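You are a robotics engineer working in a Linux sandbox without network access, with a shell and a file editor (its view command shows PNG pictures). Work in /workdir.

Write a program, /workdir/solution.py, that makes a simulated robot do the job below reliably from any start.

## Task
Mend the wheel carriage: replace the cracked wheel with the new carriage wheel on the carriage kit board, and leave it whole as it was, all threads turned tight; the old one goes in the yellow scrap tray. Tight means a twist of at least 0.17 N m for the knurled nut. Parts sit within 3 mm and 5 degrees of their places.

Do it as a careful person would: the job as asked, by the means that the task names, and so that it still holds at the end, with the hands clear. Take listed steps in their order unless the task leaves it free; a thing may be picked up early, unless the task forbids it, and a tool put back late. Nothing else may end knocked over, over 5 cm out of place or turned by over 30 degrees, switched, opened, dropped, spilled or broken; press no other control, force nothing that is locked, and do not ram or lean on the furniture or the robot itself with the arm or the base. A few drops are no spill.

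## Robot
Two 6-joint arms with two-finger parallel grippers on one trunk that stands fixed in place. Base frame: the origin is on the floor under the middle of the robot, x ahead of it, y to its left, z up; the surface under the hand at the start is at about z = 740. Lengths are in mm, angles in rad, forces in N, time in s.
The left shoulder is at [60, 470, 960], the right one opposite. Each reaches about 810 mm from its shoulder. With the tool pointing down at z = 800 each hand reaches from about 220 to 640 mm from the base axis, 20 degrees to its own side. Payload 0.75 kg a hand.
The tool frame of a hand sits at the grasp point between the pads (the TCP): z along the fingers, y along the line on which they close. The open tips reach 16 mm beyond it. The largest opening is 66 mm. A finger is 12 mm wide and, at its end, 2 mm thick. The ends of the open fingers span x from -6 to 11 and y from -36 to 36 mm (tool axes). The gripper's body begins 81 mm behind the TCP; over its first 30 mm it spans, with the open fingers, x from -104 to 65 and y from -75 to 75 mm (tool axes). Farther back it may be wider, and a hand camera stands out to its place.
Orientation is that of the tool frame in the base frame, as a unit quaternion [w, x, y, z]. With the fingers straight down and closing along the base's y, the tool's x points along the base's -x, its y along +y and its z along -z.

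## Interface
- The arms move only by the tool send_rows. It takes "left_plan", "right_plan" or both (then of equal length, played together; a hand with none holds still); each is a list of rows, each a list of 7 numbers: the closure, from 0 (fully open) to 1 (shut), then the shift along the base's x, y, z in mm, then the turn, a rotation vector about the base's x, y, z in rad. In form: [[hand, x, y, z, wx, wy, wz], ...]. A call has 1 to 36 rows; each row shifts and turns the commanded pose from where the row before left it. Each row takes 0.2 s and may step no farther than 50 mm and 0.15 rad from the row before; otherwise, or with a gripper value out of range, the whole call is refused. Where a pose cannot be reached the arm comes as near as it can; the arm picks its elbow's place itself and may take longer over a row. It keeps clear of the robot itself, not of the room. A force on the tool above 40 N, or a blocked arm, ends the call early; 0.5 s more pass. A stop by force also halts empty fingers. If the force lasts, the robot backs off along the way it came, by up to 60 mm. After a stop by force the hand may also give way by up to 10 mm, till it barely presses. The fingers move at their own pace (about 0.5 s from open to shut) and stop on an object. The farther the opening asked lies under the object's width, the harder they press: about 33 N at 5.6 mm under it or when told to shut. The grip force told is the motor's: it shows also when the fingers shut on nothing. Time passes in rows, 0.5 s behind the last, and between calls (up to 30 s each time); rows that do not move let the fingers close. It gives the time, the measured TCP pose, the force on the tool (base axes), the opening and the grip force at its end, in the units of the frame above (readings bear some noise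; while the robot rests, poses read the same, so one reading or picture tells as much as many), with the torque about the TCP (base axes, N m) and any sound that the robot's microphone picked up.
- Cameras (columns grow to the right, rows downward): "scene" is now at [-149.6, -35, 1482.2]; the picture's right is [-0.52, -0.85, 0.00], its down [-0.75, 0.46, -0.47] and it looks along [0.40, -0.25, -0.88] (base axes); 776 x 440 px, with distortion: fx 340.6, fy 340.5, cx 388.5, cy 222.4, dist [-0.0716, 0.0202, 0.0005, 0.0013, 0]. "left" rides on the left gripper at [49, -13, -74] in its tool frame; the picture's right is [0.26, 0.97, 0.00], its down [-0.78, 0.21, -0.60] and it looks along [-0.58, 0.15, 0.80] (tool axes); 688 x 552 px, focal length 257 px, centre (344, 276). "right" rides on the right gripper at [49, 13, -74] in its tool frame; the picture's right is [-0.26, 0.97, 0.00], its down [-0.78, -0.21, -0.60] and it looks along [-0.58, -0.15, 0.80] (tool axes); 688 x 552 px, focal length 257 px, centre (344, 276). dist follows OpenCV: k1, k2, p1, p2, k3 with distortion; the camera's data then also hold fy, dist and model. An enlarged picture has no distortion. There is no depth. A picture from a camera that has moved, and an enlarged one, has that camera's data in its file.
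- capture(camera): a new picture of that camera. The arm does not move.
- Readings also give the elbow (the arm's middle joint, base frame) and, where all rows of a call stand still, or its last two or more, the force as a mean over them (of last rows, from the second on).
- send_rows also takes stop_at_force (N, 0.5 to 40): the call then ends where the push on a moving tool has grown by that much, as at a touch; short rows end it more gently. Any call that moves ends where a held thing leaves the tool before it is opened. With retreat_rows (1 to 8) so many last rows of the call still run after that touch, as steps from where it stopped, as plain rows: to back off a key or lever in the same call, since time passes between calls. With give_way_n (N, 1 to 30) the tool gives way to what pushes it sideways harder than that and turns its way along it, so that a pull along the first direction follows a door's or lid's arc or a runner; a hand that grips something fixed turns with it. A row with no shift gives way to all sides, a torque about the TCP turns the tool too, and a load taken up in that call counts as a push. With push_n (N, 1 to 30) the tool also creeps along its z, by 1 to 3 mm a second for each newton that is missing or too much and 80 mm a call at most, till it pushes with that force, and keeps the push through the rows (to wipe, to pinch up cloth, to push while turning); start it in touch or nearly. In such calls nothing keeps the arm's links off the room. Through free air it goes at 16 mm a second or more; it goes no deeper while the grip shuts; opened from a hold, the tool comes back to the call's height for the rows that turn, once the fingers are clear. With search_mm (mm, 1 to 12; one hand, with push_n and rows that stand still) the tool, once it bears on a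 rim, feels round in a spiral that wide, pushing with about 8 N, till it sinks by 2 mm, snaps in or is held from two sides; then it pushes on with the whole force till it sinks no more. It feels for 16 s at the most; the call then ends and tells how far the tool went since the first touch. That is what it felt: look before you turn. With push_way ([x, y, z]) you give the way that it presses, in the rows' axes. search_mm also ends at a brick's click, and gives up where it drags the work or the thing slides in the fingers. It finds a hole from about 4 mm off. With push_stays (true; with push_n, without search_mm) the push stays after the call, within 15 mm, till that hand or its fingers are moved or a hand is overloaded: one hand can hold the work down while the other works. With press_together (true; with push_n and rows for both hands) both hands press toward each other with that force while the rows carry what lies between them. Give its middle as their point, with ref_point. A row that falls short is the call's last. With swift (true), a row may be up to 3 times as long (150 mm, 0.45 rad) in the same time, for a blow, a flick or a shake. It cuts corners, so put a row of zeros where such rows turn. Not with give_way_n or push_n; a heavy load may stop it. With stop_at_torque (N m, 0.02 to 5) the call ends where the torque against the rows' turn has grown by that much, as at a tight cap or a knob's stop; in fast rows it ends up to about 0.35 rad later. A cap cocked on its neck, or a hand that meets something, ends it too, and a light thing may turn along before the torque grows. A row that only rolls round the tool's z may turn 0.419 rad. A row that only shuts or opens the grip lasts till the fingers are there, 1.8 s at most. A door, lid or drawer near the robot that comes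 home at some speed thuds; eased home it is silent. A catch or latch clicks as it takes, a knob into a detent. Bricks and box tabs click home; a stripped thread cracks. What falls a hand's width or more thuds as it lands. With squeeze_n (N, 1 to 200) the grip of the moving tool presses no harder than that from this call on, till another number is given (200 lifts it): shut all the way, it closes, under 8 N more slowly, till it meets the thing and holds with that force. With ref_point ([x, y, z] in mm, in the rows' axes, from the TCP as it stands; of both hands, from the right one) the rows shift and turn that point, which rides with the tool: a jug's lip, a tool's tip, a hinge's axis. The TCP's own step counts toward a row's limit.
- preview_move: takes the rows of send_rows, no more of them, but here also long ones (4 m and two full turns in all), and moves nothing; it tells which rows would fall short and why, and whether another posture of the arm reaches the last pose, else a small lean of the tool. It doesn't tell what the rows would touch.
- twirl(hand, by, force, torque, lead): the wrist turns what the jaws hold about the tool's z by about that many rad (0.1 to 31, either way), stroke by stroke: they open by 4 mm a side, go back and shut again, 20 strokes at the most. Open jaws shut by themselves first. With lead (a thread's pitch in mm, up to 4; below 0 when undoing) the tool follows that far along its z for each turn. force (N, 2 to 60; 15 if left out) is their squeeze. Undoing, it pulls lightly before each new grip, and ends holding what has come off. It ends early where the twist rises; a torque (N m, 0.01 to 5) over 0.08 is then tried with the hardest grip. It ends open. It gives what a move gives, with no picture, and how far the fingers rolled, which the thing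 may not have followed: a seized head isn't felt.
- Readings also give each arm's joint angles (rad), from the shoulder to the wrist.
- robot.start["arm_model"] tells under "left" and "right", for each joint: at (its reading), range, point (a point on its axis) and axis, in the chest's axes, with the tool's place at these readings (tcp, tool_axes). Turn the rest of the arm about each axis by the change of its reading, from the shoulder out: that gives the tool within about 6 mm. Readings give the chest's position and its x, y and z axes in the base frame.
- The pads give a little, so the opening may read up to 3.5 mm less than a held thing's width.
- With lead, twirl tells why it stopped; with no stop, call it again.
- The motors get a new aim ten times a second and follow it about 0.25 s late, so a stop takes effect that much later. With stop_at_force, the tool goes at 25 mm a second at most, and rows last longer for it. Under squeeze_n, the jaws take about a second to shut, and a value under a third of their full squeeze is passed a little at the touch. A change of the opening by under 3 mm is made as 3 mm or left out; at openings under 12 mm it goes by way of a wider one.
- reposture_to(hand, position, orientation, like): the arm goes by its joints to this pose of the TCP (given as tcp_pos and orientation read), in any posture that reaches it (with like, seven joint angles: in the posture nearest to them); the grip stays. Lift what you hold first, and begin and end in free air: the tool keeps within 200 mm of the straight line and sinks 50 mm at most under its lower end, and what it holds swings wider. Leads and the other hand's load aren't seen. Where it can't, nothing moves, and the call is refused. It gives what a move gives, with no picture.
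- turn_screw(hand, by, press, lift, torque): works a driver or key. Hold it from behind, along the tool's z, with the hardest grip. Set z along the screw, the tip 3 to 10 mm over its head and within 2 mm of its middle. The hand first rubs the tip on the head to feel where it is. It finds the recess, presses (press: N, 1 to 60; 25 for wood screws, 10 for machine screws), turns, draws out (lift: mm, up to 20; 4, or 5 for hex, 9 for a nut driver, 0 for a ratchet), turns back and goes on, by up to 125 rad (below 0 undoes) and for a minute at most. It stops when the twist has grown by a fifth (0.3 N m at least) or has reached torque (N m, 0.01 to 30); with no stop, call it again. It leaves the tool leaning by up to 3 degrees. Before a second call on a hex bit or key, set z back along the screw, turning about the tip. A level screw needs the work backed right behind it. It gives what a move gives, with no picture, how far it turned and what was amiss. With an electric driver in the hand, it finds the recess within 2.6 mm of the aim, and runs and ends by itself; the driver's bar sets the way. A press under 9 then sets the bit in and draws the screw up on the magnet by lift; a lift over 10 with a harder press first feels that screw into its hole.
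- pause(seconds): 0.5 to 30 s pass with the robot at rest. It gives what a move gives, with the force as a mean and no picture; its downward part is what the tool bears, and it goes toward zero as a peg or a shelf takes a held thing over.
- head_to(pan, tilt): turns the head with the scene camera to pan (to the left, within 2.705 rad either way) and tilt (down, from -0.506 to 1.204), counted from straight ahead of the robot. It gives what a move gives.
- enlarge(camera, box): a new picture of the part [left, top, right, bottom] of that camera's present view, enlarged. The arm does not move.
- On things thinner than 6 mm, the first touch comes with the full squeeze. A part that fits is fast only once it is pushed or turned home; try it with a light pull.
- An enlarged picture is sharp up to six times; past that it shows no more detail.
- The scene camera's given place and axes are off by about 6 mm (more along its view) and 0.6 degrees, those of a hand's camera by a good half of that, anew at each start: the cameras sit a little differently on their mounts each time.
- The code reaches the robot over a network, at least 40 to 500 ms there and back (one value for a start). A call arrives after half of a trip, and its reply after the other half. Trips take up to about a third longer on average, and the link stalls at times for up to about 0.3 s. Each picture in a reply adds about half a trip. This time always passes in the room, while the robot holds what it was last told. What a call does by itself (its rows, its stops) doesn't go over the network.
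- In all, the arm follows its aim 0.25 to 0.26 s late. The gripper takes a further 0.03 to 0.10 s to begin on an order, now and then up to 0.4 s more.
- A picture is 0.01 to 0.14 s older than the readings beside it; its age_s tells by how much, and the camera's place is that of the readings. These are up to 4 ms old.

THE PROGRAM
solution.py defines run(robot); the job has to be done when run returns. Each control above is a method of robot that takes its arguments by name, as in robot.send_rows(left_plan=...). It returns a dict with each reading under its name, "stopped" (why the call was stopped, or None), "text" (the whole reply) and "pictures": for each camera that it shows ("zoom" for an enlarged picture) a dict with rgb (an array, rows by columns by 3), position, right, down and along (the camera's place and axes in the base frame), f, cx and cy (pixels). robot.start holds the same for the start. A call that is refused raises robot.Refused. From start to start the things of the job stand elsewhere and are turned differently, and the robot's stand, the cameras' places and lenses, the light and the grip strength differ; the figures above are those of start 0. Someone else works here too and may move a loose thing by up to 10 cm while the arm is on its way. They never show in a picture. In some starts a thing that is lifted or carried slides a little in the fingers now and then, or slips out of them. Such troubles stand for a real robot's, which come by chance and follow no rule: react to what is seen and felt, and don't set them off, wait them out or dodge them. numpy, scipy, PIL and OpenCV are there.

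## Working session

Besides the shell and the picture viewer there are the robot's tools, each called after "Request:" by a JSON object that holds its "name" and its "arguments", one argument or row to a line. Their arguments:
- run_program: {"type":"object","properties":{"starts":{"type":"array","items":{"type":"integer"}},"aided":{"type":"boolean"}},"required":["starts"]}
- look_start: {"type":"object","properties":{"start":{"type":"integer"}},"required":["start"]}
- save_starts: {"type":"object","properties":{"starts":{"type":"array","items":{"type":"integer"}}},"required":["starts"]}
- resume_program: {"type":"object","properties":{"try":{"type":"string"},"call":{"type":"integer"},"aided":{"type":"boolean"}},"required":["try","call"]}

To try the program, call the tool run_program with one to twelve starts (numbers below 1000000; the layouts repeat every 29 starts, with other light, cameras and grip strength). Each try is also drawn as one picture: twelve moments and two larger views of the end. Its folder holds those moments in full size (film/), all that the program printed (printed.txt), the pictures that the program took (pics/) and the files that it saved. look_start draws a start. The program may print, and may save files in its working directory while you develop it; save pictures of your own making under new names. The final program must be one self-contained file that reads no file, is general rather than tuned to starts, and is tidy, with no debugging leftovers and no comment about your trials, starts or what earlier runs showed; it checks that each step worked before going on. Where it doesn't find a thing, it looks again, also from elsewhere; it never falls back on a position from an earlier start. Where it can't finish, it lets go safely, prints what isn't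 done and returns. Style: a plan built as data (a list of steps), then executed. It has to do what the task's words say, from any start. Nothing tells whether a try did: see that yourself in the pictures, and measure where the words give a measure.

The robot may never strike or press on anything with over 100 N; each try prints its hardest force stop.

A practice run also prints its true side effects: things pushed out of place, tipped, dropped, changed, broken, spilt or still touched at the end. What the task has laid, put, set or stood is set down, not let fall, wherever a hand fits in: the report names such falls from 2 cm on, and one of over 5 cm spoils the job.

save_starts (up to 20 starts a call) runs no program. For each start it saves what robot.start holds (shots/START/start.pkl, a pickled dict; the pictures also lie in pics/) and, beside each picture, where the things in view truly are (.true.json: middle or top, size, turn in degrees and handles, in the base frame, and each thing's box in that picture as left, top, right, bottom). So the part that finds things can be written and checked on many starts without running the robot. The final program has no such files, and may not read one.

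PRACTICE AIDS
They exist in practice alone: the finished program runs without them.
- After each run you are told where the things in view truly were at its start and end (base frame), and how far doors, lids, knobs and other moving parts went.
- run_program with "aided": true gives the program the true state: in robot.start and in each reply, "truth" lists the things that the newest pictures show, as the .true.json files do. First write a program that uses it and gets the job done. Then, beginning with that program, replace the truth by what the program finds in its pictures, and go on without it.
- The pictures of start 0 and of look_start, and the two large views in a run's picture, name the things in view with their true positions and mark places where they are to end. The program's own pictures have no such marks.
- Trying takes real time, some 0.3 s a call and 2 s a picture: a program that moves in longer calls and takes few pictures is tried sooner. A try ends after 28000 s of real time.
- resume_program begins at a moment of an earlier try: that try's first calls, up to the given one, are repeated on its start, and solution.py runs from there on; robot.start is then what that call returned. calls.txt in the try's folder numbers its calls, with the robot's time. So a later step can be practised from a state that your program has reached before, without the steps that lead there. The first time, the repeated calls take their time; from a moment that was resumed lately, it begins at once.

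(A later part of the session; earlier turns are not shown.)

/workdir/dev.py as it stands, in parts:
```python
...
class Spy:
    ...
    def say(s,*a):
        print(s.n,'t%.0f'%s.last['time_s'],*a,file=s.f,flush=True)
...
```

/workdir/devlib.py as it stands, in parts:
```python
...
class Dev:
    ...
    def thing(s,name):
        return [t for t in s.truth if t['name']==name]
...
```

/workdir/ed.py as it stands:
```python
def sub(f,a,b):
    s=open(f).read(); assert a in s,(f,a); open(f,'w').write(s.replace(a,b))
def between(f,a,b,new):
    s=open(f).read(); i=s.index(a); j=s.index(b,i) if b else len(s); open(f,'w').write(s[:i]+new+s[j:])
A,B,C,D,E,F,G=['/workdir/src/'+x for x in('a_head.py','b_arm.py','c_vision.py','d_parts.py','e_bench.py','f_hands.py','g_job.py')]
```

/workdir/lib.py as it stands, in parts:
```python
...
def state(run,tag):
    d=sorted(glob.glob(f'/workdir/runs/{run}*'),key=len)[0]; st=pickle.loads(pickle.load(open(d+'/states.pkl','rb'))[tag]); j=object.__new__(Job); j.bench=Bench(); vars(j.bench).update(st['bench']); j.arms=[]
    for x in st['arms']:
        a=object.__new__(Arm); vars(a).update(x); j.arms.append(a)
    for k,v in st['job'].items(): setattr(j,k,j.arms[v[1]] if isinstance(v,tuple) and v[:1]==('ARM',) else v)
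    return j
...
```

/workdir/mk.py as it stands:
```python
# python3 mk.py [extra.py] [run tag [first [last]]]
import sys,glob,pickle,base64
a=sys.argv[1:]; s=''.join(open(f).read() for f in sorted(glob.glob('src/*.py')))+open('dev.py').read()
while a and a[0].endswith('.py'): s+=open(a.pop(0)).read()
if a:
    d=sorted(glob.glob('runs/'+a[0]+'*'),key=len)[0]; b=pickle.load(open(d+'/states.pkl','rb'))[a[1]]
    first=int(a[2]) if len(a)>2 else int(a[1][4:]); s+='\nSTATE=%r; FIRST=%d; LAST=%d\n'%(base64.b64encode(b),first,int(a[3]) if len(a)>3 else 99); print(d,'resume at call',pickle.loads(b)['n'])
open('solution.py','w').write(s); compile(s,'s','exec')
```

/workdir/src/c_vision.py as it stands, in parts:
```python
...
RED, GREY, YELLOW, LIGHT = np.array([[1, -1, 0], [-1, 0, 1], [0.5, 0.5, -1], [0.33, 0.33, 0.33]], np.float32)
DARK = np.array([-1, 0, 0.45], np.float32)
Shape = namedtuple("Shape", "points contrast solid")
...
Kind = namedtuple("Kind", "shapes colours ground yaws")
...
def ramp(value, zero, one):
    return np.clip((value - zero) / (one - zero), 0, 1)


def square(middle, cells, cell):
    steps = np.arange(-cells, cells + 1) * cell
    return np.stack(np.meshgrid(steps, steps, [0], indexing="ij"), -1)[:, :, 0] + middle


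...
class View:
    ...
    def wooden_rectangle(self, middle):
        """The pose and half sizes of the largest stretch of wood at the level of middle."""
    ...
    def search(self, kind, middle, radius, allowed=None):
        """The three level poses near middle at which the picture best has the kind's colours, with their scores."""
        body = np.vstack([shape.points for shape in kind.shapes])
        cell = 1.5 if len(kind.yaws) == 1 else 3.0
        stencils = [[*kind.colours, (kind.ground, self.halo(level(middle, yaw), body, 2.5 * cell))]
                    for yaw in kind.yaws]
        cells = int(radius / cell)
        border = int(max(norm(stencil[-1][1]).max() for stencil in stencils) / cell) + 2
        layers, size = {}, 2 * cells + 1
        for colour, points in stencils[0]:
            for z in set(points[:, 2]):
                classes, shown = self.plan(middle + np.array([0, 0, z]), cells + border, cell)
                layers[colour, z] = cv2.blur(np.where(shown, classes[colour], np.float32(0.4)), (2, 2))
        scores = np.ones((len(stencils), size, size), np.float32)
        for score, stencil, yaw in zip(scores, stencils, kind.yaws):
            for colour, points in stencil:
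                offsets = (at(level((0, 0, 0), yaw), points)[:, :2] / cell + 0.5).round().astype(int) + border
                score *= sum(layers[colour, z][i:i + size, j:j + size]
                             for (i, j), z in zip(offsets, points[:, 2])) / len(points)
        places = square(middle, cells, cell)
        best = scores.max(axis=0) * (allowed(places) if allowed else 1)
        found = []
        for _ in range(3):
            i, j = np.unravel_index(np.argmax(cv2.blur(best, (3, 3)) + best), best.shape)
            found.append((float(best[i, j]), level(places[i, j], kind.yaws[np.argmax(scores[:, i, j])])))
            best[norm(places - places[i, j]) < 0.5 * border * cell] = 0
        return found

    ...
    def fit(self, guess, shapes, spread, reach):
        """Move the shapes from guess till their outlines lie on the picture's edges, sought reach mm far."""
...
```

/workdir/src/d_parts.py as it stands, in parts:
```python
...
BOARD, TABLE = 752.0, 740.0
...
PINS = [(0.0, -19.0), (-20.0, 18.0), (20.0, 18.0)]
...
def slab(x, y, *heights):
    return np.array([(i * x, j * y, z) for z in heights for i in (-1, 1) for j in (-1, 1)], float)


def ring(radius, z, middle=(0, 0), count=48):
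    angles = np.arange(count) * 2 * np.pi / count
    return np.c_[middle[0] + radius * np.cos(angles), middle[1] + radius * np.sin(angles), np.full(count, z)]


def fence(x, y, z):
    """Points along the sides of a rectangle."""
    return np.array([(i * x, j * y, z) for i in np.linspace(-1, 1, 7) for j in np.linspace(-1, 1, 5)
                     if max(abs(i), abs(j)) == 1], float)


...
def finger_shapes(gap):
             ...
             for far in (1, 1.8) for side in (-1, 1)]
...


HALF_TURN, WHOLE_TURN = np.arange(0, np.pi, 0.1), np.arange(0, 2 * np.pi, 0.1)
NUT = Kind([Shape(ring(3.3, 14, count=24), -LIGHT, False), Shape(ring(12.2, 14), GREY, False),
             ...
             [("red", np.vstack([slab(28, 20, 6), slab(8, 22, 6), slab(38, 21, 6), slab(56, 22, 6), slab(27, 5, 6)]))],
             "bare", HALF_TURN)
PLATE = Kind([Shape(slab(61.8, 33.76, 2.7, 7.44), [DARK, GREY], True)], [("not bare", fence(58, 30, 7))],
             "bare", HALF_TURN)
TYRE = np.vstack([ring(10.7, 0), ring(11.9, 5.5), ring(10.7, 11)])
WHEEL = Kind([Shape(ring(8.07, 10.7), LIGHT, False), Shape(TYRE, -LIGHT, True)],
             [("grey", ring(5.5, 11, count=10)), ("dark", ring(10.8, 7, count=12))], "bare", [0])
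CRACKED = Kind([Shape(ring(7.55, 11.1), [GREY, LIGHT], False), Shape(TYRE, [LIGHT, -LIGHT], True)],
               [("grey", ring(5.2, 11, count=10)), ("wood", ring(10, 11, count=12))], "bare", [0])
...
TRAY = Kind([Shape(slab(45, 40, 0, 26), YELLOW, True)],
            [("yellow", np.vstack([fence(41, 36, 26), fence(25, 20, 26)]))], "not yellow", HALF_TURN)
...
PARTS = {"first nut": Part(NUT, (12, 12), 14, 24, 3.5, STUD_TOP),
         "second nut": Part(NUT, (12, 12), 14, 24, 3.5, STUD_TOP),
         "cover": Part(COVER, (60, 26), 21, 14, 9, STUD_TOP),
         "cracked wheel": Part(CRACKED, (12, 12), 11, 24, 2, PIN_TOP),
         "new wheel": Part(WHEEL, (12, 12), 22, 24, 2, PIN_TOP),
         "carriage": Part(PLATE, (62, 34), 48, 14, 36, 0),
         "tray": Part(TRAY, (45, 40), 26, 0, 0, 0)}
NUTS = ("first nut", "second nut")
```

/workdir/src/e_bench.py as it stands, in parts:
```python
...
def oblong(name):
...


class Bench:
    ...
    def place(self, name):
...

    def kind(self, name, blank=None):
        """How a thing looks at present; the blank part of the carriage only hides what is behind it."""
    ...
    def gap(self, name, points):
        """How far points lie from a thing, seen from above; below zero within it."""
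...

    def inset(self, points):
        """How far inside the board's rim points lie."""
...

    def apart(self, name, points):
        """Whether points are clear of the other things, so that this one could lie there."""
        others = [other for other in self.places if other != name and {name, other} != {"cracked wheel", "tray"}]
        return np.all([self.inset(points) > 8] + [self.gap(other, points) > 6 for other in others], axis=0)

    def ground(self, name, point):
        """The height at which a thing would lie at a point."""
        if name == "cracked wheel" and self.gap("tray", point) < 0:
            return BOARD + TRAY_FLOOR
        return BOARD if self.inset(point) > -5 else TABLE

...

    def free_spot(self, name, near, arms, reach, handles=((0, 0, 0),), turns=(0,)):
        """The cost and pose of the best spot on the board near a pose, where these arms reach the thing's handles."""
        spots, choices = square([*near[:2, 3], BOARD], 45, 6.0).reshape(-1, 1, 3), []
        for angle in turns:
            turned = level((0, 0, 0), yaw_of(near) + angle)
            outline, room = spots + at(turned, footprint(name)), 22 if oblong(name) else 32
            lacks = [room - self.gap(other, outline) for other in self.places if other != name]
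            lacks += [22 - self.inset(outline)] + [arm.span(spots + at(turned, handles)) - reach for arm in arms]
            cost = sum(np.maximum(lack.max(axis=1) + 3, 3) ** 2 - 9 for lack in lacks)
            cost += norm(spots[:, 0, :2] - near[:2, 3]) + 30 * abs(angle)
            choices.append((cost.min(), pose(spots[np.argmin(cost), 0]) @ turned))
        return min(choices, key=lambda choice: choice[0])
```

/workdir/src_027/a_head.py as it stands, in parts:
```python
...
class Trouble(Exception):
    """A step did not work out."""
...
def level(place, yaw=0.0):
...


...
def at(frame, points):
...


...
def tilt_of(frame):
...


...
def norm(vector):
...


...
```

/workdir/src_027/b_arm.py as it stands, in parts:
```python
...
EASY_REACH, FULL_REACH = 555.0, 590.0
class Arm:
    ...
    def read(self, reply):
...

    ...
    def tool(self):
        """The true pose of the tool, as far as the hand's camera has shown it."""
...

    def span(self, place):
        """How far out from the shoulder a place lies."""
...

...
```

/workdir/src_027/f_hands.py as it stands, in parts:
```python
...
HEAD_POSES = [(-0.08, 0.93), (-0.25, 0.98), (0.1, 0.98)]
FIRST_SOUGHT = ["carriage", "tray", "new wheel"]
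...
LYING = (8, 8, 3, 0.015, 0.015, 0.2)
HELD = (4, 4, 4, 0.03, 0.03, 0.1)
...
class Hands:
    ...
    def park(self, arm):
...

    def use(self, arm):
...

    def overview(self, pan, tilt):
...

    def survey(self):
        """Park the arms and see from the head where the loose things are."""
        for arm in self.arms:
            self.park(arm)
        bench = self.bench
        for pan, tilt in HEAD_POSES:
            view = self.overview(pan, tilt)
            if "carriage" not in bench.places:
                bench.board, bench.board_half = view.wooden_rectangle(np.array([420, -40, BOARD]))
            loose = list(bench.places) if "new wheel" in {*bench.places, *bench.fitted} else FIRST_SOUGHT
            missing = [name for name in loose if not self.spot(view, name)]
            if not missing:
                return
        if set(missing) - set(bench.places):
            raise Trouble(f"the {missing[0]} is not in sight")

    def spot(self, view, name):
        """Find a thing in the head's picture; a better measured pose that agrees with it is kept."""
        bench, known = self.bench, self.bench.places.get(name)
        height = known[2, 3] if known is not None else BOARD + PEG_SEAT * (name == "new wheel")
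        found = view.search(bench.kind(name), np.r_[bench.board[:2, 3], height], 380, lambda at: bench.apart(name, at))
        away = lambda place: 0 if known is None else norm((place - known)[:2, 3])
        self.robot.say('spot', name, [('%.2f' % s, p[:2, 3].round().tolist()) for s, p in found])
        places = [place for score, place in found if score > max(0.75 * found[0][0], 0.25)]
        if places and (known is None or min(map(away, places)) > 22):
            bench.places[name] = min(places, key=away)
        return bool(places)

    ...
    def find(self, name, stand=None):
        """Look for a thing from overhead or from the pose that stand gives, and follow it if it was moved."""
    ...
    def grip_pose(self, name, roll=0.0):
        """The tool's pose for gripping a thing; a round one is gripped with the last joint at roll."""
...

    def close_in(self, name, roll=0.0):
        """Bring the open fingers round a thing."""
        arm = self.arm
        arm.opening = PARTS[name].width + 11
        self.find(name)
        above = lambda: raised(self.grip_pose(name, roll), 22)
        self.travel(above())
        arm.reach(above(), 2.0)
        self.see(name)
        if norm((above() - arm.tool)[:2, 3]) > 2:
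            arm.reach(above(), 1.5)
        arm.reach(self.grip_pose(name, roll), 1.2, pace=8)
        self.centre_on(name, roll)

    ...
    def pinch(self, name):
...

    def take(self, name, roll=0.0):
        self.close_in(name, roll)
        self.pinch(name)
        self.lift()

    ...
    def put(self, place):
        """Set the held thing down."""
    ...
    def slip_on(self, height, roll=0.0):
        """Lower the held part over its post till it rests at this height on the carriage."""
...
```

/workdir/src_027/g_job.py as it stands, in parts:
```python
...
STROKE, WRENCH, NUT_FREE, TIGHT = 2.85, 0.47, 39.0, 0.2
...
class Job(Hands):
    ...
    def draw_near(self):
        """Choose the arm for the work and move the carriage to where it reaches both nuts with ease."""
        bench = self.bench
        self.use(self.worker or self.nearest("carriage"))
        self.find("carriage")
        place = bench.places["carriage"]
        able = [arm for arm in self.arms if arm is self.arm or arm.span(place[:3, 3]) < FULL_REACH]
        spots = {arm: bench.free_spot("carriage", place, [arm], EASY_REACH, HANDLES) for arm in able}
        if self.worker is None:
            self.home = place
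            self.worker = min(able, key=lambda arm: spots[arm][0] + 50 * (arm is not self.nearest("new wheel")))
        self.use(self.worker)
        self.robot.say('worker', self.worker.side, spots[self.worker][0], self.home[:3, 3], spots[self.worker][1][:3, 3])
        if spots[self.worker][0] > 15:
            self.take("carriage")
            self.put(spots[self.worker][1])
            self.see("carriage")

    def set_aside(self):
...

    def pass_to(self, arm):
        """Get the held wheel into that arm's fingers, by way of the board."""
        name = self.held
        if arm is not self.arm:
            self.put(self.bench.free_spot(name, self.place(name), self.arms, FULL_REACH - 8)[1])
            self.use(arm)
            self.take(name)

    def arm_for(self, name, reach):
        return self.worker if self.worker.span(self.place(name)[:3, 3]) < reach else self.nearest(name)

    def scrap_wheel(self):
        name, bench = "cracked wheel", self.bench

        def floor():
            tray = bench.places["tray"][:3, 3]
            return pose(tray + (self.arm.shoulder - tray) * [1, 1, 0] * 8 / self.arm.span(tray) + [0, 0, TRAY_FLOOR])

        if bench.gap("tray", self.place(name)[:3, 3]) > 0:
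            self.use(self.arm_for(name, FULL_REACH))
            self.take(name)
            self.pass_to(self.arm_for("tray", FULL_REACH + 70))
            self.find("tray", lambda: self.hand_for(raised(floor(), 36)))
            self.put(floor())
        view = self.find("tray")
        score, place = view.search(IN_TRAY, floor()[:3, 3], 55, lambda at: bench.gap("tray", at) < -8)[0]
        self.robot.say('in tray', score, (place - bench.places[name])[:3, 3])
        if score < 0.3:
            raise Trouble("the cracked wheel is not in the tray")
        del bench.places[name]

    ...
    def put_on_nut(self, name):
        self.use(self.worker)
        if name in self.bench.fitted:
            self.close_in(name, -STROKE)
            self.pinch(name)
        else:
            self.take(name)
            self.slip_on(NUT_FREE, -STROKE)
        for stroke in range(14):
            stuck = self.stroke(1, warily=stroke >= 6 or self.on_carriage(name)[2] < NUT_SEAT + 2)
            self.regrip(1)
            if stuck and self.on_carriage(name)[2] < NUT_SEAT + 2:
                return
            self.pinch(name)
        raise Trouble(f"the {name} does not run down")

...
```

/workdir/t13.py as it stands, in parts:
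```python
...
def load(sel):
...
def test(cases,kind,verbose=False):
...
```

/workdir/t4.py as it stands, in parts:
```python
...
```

View /workdir/v/a.png

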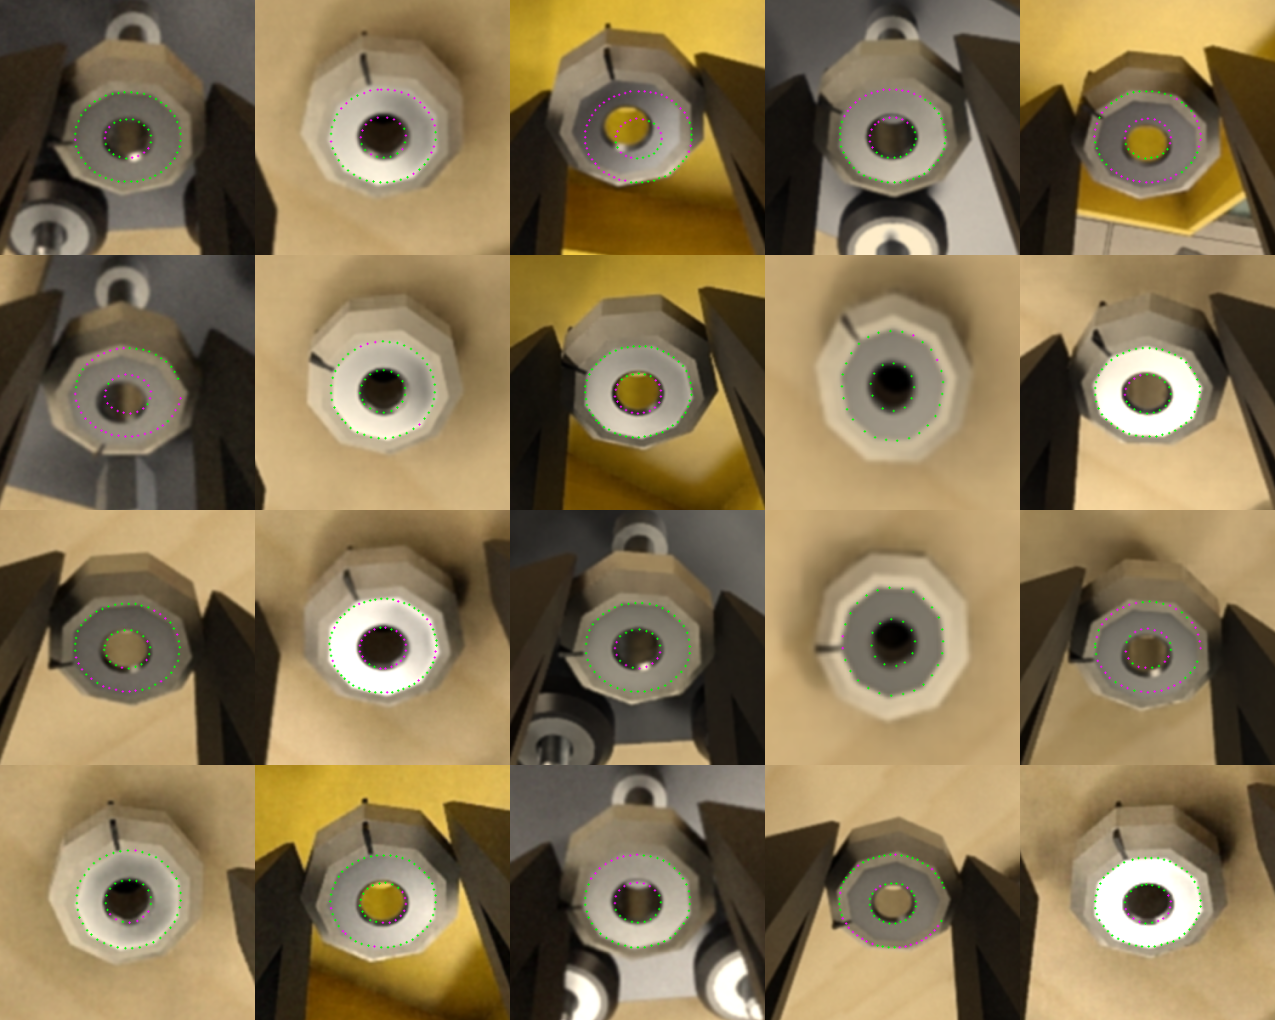

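```bash
cd /workdir && cat > t16.py <<'EOF'
from t7 import *
data=pickle.load(open('crack.pkl','rb'))
def mk(d):
    v=object.__new__(View); vars(v).update(d); return v
K=CRACKED._replace(colours=[("grey", ring(5.8, 11, count=10)), ("dark", ring(1.2, 11, count=4))])
G=[]; last=None
for r,n,held,pick,g,vd in data:
    v=mk(vd); j=state(r,'look%03d'%n)
    if pick: g=v.search(K,g[:3,3],40)[0][1]
    if held:
        if last!=(r,True): grasp=j.grasp
        g=j.arm.tool@grasp
    last=(r,held); G.append((v,g,held,pick))
H=lambda r:Shape(ring(r, 11.1,count=24), [-LIGHT,-GREY], False); B=lambda r:Shape(ring(r, 11.1), [GREY, LIGHT], False); T=lambda r:Shape(ring(r, 11.1), [LIGHT,-LIGHT], False)
TY=Shape(TYRE, [LIGHT, -LIGHT], True); NO=Shape(TYRE,None,True)
M={'old':CRACKED.shapes,'h+b':[H(3.4),B(7.55),NO],'h+b+ty':[H(3.4),B(7.55),TY],'h+b+t':[H(3.4),B(7.55),T(9.3),NO],'h+b+t9.6':[H(3.4),B(7.7),T(9.6),NO],'all':[H(3.4),B(7.7),T(9.5),TY],'g':[H(3.4),Shape(ring(7.6,11.1),GREY,False),TY]}
for name,sh in M.items():
    R=[]
    for v,g,held,pick in G:
        sp=HELD if held else LYING
        f=v.fit(g,sh,sp,6 if pick else 4)
        if f.score<0.6 and not pick: f=max(f,v.fit(g,sh,2*np.array(sp),9),key=merit)
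        R.append((held,pick,f.score,f.edges,norm((f.frame-g)[:3,3])))
    R=np.array(R)
    print(name,*['%s sc min %.2f med %.2f n %d d %s |'%(t,R[m,2].min(),np.median(R[m,2]),R[m,3].min(),np.percentile(R[m,4],[50,85,100]).round(1)) for t,m in(('held',R[:,0]==1),('pick',R[:,1]==1),('lying',(R[:,0]==0)&(R[:,1]==0)))])
EOF
python3 t16.py
```

```text
old held sc min 0.33 med 0.67 n 37 d [1.4 4.7 8.4] | pick sc min 0.36 med 0.90 n 25 d [0.9 1.2 3.8] | lying sc min 0.35 med 0.69 n 45 d [1.8 2.9 3.4] |
h+b held sc min 0.48 med 0.90 n 36 d [ 1.3 16.8 18.8] | pick sc min 0.79 med 0.91 n 30 d [0.7 1.  1.3] | lying sc min 0.63 med 0.93 n 47 d [2.8 5.7 6.7] |
h+b+ty held sc min 0.43 med 0.70 n 50 d [1.  3.5 8.5] | pick sc min 0.75 med 0.90 n 59 d [0.8 1.2 1.3] | lying sc min 0.48 med 0.70 n 75 d [1.9 3.5 5.1] |
h+b+t held sc min 0.41 med 0.80 n 52 d [1.1 1.7 9.4] | pick sc min 0.66 med 0.69 n 46 d [0.8 1.  1.8] | lying sc min 0.39 med 0.82 n 45 d [2.1 3.6 4.2] |
h+b+t9.6 held sc min 0.46 med 0.76 n 59 d [0.9 2.1 7.3] | pick sc min 0.45 med 0.70 n 34 d [1.2 1.7 2.4] | lying sc min 0.40 med 0.75 n 47 d [2.1 3.8 4.6] |
all held sc min 0.38 med 0.69 n 72 d [1.2 1.9 5.4] | pick sc min 0.73 med 0.75 n 80 d [1.  1.3 1.4] | lying sc min 0.37 med 0.71 n 69 d [1.7 3.3 3.7] |
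g held sc min 0.26 med 0.67 n 27 d [1.6 3.  6.7] | pick sc min 0.77 med 0.93 n 61 d [1.  1.3 1.5] | lying sc min 0.30 med 0.57 n 35 d [2.3 2.8 3.1] |
```

```bash
cd /workdir && cat > t17.py <<'EOF'
exec(open('t16.py').read().split("M={")[0])
def ev(sh,tag):
    R=[]
    for v,g,held,pick in G:
        sp=HELD if held else LYING
        f=v.fit(g,sh,sp,6 if pick else 4)
        if f.score<0.6 and not pick: f=max(f,v.fit(g,sh,2*np.array(sp),9),key=merit)
        R.append((held,pick,f.score,f.edges,norm((f.frame-g)[:3,3])))
    R=np.array(R)
    print(tag,*['%s %.2f %.2f d %s |'%(t,R[m,2].min(),np.median(R[m,2]),np.percentile(R[m,4],[50,85,100]).round(1)) for t,m in(('held',R[:,0]==1),('pick',R[:,1]==1),('lying',(R[:,0]==0)&(R[:,1]==0)))])
for rt,rm,zc in((9.4,11.7,3),(9.4,11.7,5.4),(9.4,11.3,3),(9.4,12,4),(9.8,11.6,2),(9.2,11.5,4)):
    ty=np.vstack([ring(rt,0),ring(rm,zc),ring(rm,11-zc),ring(rt,11)])
    ev([H(3.4),B(7.6),Shape(ty,[LIGHT,-LIGHT],True)],(rt,rm,zc))
EOF
python3 t17.py
```

```text
(9.4, 11.7, 3) held 0.68 0.84 d [0.6 1.3 7.5] | pick 0.73 0.85 d [1.  1.1 1.1] | lying 0.54 0.81 d [2.1 3.5 5.3] |
(9.4, 11.7, 5.4) held 0.60 0.70 d [ 3.   3.9 10.3] | pick 0.82 0.89 d [0.8 1.1 1.3] | lying 0.46 0.68 d [2.8 4.2 6.1] |
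(9.4, 11.3, 3) held 0.66 0.81 d [1.8 2.4 8.9] | pick 0.78 0.88 d [0.7 1.1 1.4] | lying 0.54 0.79 d [2.8 4.8 6.3] |
(9.4, 12, 4) held 0.67 0.82 d [0.8 1.4 7.8] | pick 0.72 0.86 d [0.7 1.1 1.1] | lying 0.59 0.77 d [2.1 3.5 5.5] |
(9.8, 11.6, 2) held 0.41 0.75 d [1.2 3.9 7.7] | pick 0.71 0.82 d [1.  1.2 1.4] | lying 0.50 0.78 d [2.1 3.6 4.9] |
(9.2, 11.5, 4) held 0.60 0.75 d [2.5 3.7 9.3] | pick 0.78 0.89 d [0.7 1.2 1.3] | lying 0.58 0.74 d [2.9 4.3 6.2] |
```

```bash
cd /workdir && python3 - <<'EOF'
from ed import *
# vision: the ground counts twice
sub(C,'''        scores = np.ones((len(stencils), size, size), np.float32)
        for score, stencil, yaw in zip(scores, stencils, kind.yaws):
            for colour, points in stencil:
                offsets = (at(level((0, 0, 0), yaw), points)[:, :2] / cell + 0.5).round().astype(int) + border
                score *= sum(layers[colour, z][i:i + size, j:j + size]
                             for (i, j), z in zip(offsets, points[:, 2])) / len(points)
        places = square(middle, cells, cell)
''','''
        def share(colour, points, yaw):
            offsets = (at(level((0, 0, 0), yaw), points)[:, :2] / cell + 0.5).round().astype(int) + border
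            return sum(layers[colour, z][i:i + size, j:j + size] for (i, j), z in zip(offsets, points[:, 2])) / len(points)

        shares = [[share(*marks, yaw) for marks in stencil] for stencil, yaw in zip(stencils, kind.yaws)]
        scores = np.array([np.prod(body, axis=0) * ramp(ground, 0.35, 0.9) for *body, ground in shares])
        places = square(middle, cells, cell)
''')
between(D,'HALF_TURN, WHOLE_TURN','POSTS = ','''HALF_TURN = np.arange(0, np.pi, 0.1)
NUT = Kind([Shape(ring(3.3, 14, count=24), -LIGHT, False), Shape(ring(12.2, 14), GREY, False),
            Shape(np.vstack([ring(12.5, 0), ring(12.5, 14)]), None, True)],
           [("grey", np.vstack([ring(7, 14, count=6), ring(10, 14, count=12)])), ("not dark", ring(9.5, 14, count=12))],
           "bare", [0])
COVER = Kind([Shape(slab(14, 7, 6, 20.5), None, True), *(Shape(ring(2.96, 6, pin, 24), -RED, False) for pin in PINS),
              Shape(slab(60, 26, 0, 6), RED, True)],
             [("red", np.vstack([slab(28, 20, 6), slab(8, 22, 6), slab(38, 21, 6), slab(56, 22, 6), slab(27, 5, 6)]))],
             "bare", HALF_TURN)
PLATE = Kind([Shape(slab(61.8, 33.76, 2.7, 7.44), [DARK, GREY], True)], [("not bare", fence(58, 30, 7))],
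             "bare", HALF_TURN)
TYRE = np.vstack([ring(10.7, 0), ring(11.9, 5.5), ring(10.7, 11)])
WHEEL = Kind([Shape(ring(8.07, 10.7), LIGHT, False), Shape(TYRE, -LIGHT, True)],
             [("grey", ring(5.7, 11, count=10)), ("dark", ring(10.3, 9.5, count=12))], "bare", [0])
CRACKED = Kind([Shape(ring(3.4, 11, count=24), [-LIGHT, -GREY], False), Shape(ring(7.6, 11), [GREY, LIGHT], False),
                Shape(np.vstack([ring(9.4, 0), ring(11.8, 3.3), ring(11.8, 7.7), ring(9.4, 11)]), [LIGHT, -LIGHT], True)],
               [("grey", ring(5.8, 11, count=10)), ("dark", ring(1.2, 11, count=4))], "not grey", [0])
IN_TRAY = CRACKED._replace(colours=CRACKED.colours[:1])
''')
sub(D,'''HALF_TURN)



Part =''','''HALF_TURN)

Part =''')
EOF
cat > t14.py <<'EOF'
from t13 import *
print('cracked'); test(load('cracked'),CRACKED)
print('new'); test(load('new'),WHEEL)
print('nut'); c=[x for x in load('nut') if x[0]!='025_start17' and (x[0],x[1],x[3])!=('025_start16',299,'second nut')]; test(c,NUT); test(c,NUT._replace(colours=NUT.colours+[("not bare",ring(1.2,14,count=4))])); test(c,NUT._replace(colours=NUT.colours+[("dark",ring(1.0,14,count=4))]))
print('cover'); test(load('cover'),COVER)
EOF
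python3 t14.py; python3 t4.py 20
```

```text
cracked
   head true min 0.89 med 0.89  off max 3.1  false max 0.46 med 0.46
   hand true min 0.84 med 0.95  off max 15.3  false max 0.43 med 0.20
new
   head true min 0.42 med 0.52  off max 4.5  false max 0.33 med 0.18
   hand true min 0.55 med 0.84  off max 0.0  false max 0.33 med 0.12
nut
   head true min 0.97 med 1.00  off max 2.0  false max 0.66 med 0.61
   hand true min 1.00 med 1.00  off max 0.0  false max 0.54 med 0.28
   head true min 0.97 med 0.99  off max 2.0  false max 0.66 med 0.61
   hand true min 0.93 med 0.97  off max 1.5  false max 0.54 med 0.24
   head true min 0.13 med 0.24  off max 367.9  false max 0.27 med 0.18
   hand true min 0.74 med 0.93  off max 0.0  false max 0.20 med 0.08
cover
   head true min 0.71 med 0.88  off max 0.6  false max 0.55 med 0.52
   hand true min 0.94 med 1.00  off max 0.0  false max 0.57 med 0.53
runs/020_start0 [True, True, True] ['0.87 0.22', '0.87 0.35', '0.52 0.12'] [np.float64(8.0), np.float64(11.0), np.float64(9.0)] [139.86 327.73]
runs/020_start1 [True, True, True] ['0.83 0.18', '0.74 0.40', '0.53 0.18'] [np.float64(6.0), np.float64(19.0), np.float64(7.0)] [142.6  330.29]
runs/020_start16 [True, True, True] ['0.83 0.20', '0.81 0.35', '0.52 0.09'] [np.float64(14.0), np.float64(19.0), np.float64(17.0)] [139.19 326.1 ]
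runs/020_start17 [True, True, True] ['0.81 0.18', '0.92 0.54', '0.51 0.10'] [np.float64(8.0), np.float64(12.0), np.float64(11.0)] [141. 327.]
runs/021_start0 [True, True, True] ['0.87 0.22', '0.87 0.35', '0.52 0.12'] [np.float64(8.0), np.float64(11.0), np.float64(9.0)] [139.86 327.73]
runs/021_start1 [True, True, True] ['0.83 0.18', '0.74 0.40', '0.53 0.18'] [np.float64(6.0), np.float64(19.0), np.float64(7.0)] [142.6  330.29]
runs/021_start16 [True, True, True] ['0.83 0.20', '0.81 0.35', '0.52 0.09'] [np.float64(14.0), np.float64(19.0), np.float64(17.0)] [139.19 326.1 ]
runs/021_start17 [True, True, True] ['0.81 0.18', '0.92 0.54', '0.51 0.10'] [np.float64(8.0), np.float64(12.0), np.float64(11.0)] [141. 327.]
runs/024_start1 [True, True, True] ['0.83 0.18', '0.74 0.40', '0.53 0.18'] [np.float64(6.0), np.float64(19.0), np.float64(7.0)] [142.6  330.29]
runs/024_start13 [True, True, True] ['0.85 0.20', '0.93 0.33', '0.49 0.11'] [np.float64(9.0), np.float64(9.0), np.float64(8.0)] [331.59 142.15]
runs/024_start16 [True, True, True] ['0.84 0.20', '0.81 0.34', '0.52 0.10'] [np.float64(11.0), np.float64(19.0), np.float64(17.0)] [139.13 326.1 ]
runs/024_start17 [True, True, True] ['0.83 0.19', '0.93 0.52', '0.52 0.10'] [np.float64(8.0), np.float64(15.0), np.float64(11.0)] [141. 327.]
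runs/025_start1 [True, True, True] ['0.84 0.18', '0.75 0.40', '0.52 0.18'] [np.float64(7.0), np.float64(19.0), np.float64(7.0)] [142.5  330.32]
runs/025_start13 [True, True, True] ['0.85 0.20', '0.93 0.33', '0.49 0.11'] [np.float64(9.0), np.float64(9.0), np.float64(8.0)] [331.59 142.15]
runs/025_start16 [True, True, True] ['0.83 0.20', '0.81 0.35', '0.52 0.09'] [np.float64(14.0), np.float64(19.0), np.float64(17.0)] [139.19 326.1 ]
runs/025_start17 [True, True, True] ['0.82 0.18', '0.93 0.52', '0.52 0.08'] [np.float64(8.0), np.float64(15.0), np.float64(11.0)] [141. 327.]
runs/027_start2 [True, True, True] ['0.87 0.21', '0.93 0.45', '0.59 0.17'] [np.float64(6.0), np.float64(9.0), np.float64(10.0)] [140.04 328.84]
runs/027_start3 [True, True, True] ['0.77 0.18', '0.83 0.37', '0.42 0.22'] [np.float64(14.0), np.float64(16.0), np.float64(13.0)] [326.32 139.12]
runs/027_start4 [True, True, True] ['0.84 0.20', '0.89 0.37', '0.46 0.23'] [np.float64(8.0), np.float64(8.0), np.float64(10.0)] [142.38 333.13]
runs/027_start5 [True, True, True] ['0.83 0.17', '0.92 0.41', '0.47 0.16'] [np.float64(10.0), np.float64(7.0), np.float64(8.0)] [328.5 142.5]
runs/027_start6 [True, True, True] ['0.86 0.20', '0.87 0.39', '0.52 0.13'] [np.float64(12.0), np.float64(8.0), np.float64(12.0)] [143.43 333.4 ]
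runs/027_start7 [True, True, True] ['0.85 0.20', '0.98 0.34', '0.50 0.14'] [np.float64(12.0), np.float64(11.0), np.float64(10.0)] [330.18 140.24]
runs/027_start8 [True, True, True] ['0.89 0.22', '0.85 0.40', '0.54 0.11'] [np.float64(9.0), np.float64(24.0), np.float64(10.0)] [140.95 331.85]
runs/027_start9 [True, True, True] ['0.87 0.19', '0.79 0.35', '0.50 0.33'] [np.float64(16.0), np.float64(13.0), np.float64(10.0)] [334.01 143.34]
```

```bash
cd /workdir && python3 - <<'EOF'
from ed import *
sub(D,'''         "tray": Part(TRAY, (45, 40), 26, 0, 0, 0)}''','''         "tray": Part(TRAY, (45, 40), 26, 0, 0, 0),
         "peg": Part(None, (6, 6), 22, 0, 0, 0)}''')
between(E,'    def apart','    def ground','''    def apart(self, name, points):
        """Whether points are clear of the other things, so that this one could lie there."""
        others = set(self.places) - {name, "peg", "tray" if name == "cracked wheel" else name}
        return np.all([self.inset(points) > -70] + [self.gap(other, points) > 6 for other in others], axis=0)

''')
sub(E,'''    def free_spot(''','''    def room(self, points, without):
        """How far the nearest of some points is from anything that stands as high."""
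        return min(np.where(points[:, 2] < BOARD + PARTS[name].height + 3, self.gap(name, points), 99).min()
                   for name in self.places if name != without)

    def free_spot(''')
between(F,'    def survey','    def spot','''    def survey(self):
        """Park the arms and see from the head where the loose things are."""
        for arm in self.arms:
            self.park(arm)
        bench, first = self.bench, "peg" not in self.bench.places
        for pan, tilt in HEAD_POSES:
            view = self.overview(pan, tilt)
            if first:
                bench.board, bench.board_half = view.wooden_rectangle(np.array([420, -40, BOARD]))
            loose = FIRST_SOUGHT if first else [name for name in bench.places if name != "peg"]
            missing = [name for name in loose if not self.spot(view, name)]
            if not missing:
                break
        if set(missing) - set(bench.places):
            raise Trouble(f"the {missing[0]} is not in sight")
        if first:
            bench.places["peg"] = bench.places["new wheel"]

''')
between(F,'    def close_in','        above = lambda','''    def roomy_roll(self, name):
        """The angle of the last joint that leaves the open fingers room round a loose, round thing."""
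        if oblong(name) or name in self.bench.fitted or self.arm.span(self.place(name)[:3, 3]) > FULL_REACH:
            return 0.0
        fingers = np.vstack([np.linspace(*np.split(body.points, 2), 12).reshape(-1, 3)
                             for body in finger_shapes(self.arm.opening)[1]])
        room = lambda roll: self.bench.room(at(self.grip_pose(name, roll), fingers), name)
        return max(np.linspace(-1.5, 1.5, 13), key=lambda roll: min(room(roll), 10) - abs(roll))

    def close_in(self, name, roll=None):
        """Bring the open fingers round a thing."""
        arm = self.arm
        arm.opening = PARTS[name].width + 11
        self.find(name)
        roll = self.roomy_roll(name) if roll is None else roll
        self.robot.say('roll', roll)
''')
sub(F,'''    def take(self, name, roll=0.0):
        self.close_in(name, roll)
        self.pinch(name)
''','''    def take(self, name):
        self.close_in(name)
        if name == "new wheel" and self.bench.gap("peg", self.place(name)[:3, 3]) < 20:
            self.bench.places["peg"] = self.place(name)
        self.pinch(name)
''')
between(G,'    def pass_to','    def arm_for','''    def pass_to(self, arm):
        """Get the held part level into that arm's fingers, if need be by way of the board."""
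        name = self.held
        if arm is not self.arm or tilt_of(self.grasp) > 0.1:
            self.put(self.bench.free_spot(name, self.place(name), [self.arm, arm], FULL_REACH - 8)[1])
            self.use(arm)
            self.take(name)

    def fetch(self, name):
        self.use(self.arm_for(name, FULL_REACH))
        self.take(name)
        self.pass_to(self.worker)

''')
sub(G,'''            self.use(self.arm_for(name, FULL_REACH))
            self.take(name)
            self.pass_to(self.worker)
            self.slip_on(height)''','''            self.fetch(name)
            self.slip_on(height)''')
sub(G,'''        self.use(self.worker)
        if name in self.bench.fitted:
            self.close_in(name, -STROKE)
            self.pinch(name)
        else:
            self.take(name)
''','''        if name in self.bench.fitted:
            self.use(self.worker)
            self.close_in(name, -STROKE)
            self.pinch(name)
        else:
            self.fetch(name)
''')
EOF
python3 mk.py
```

```text
(no output)
```

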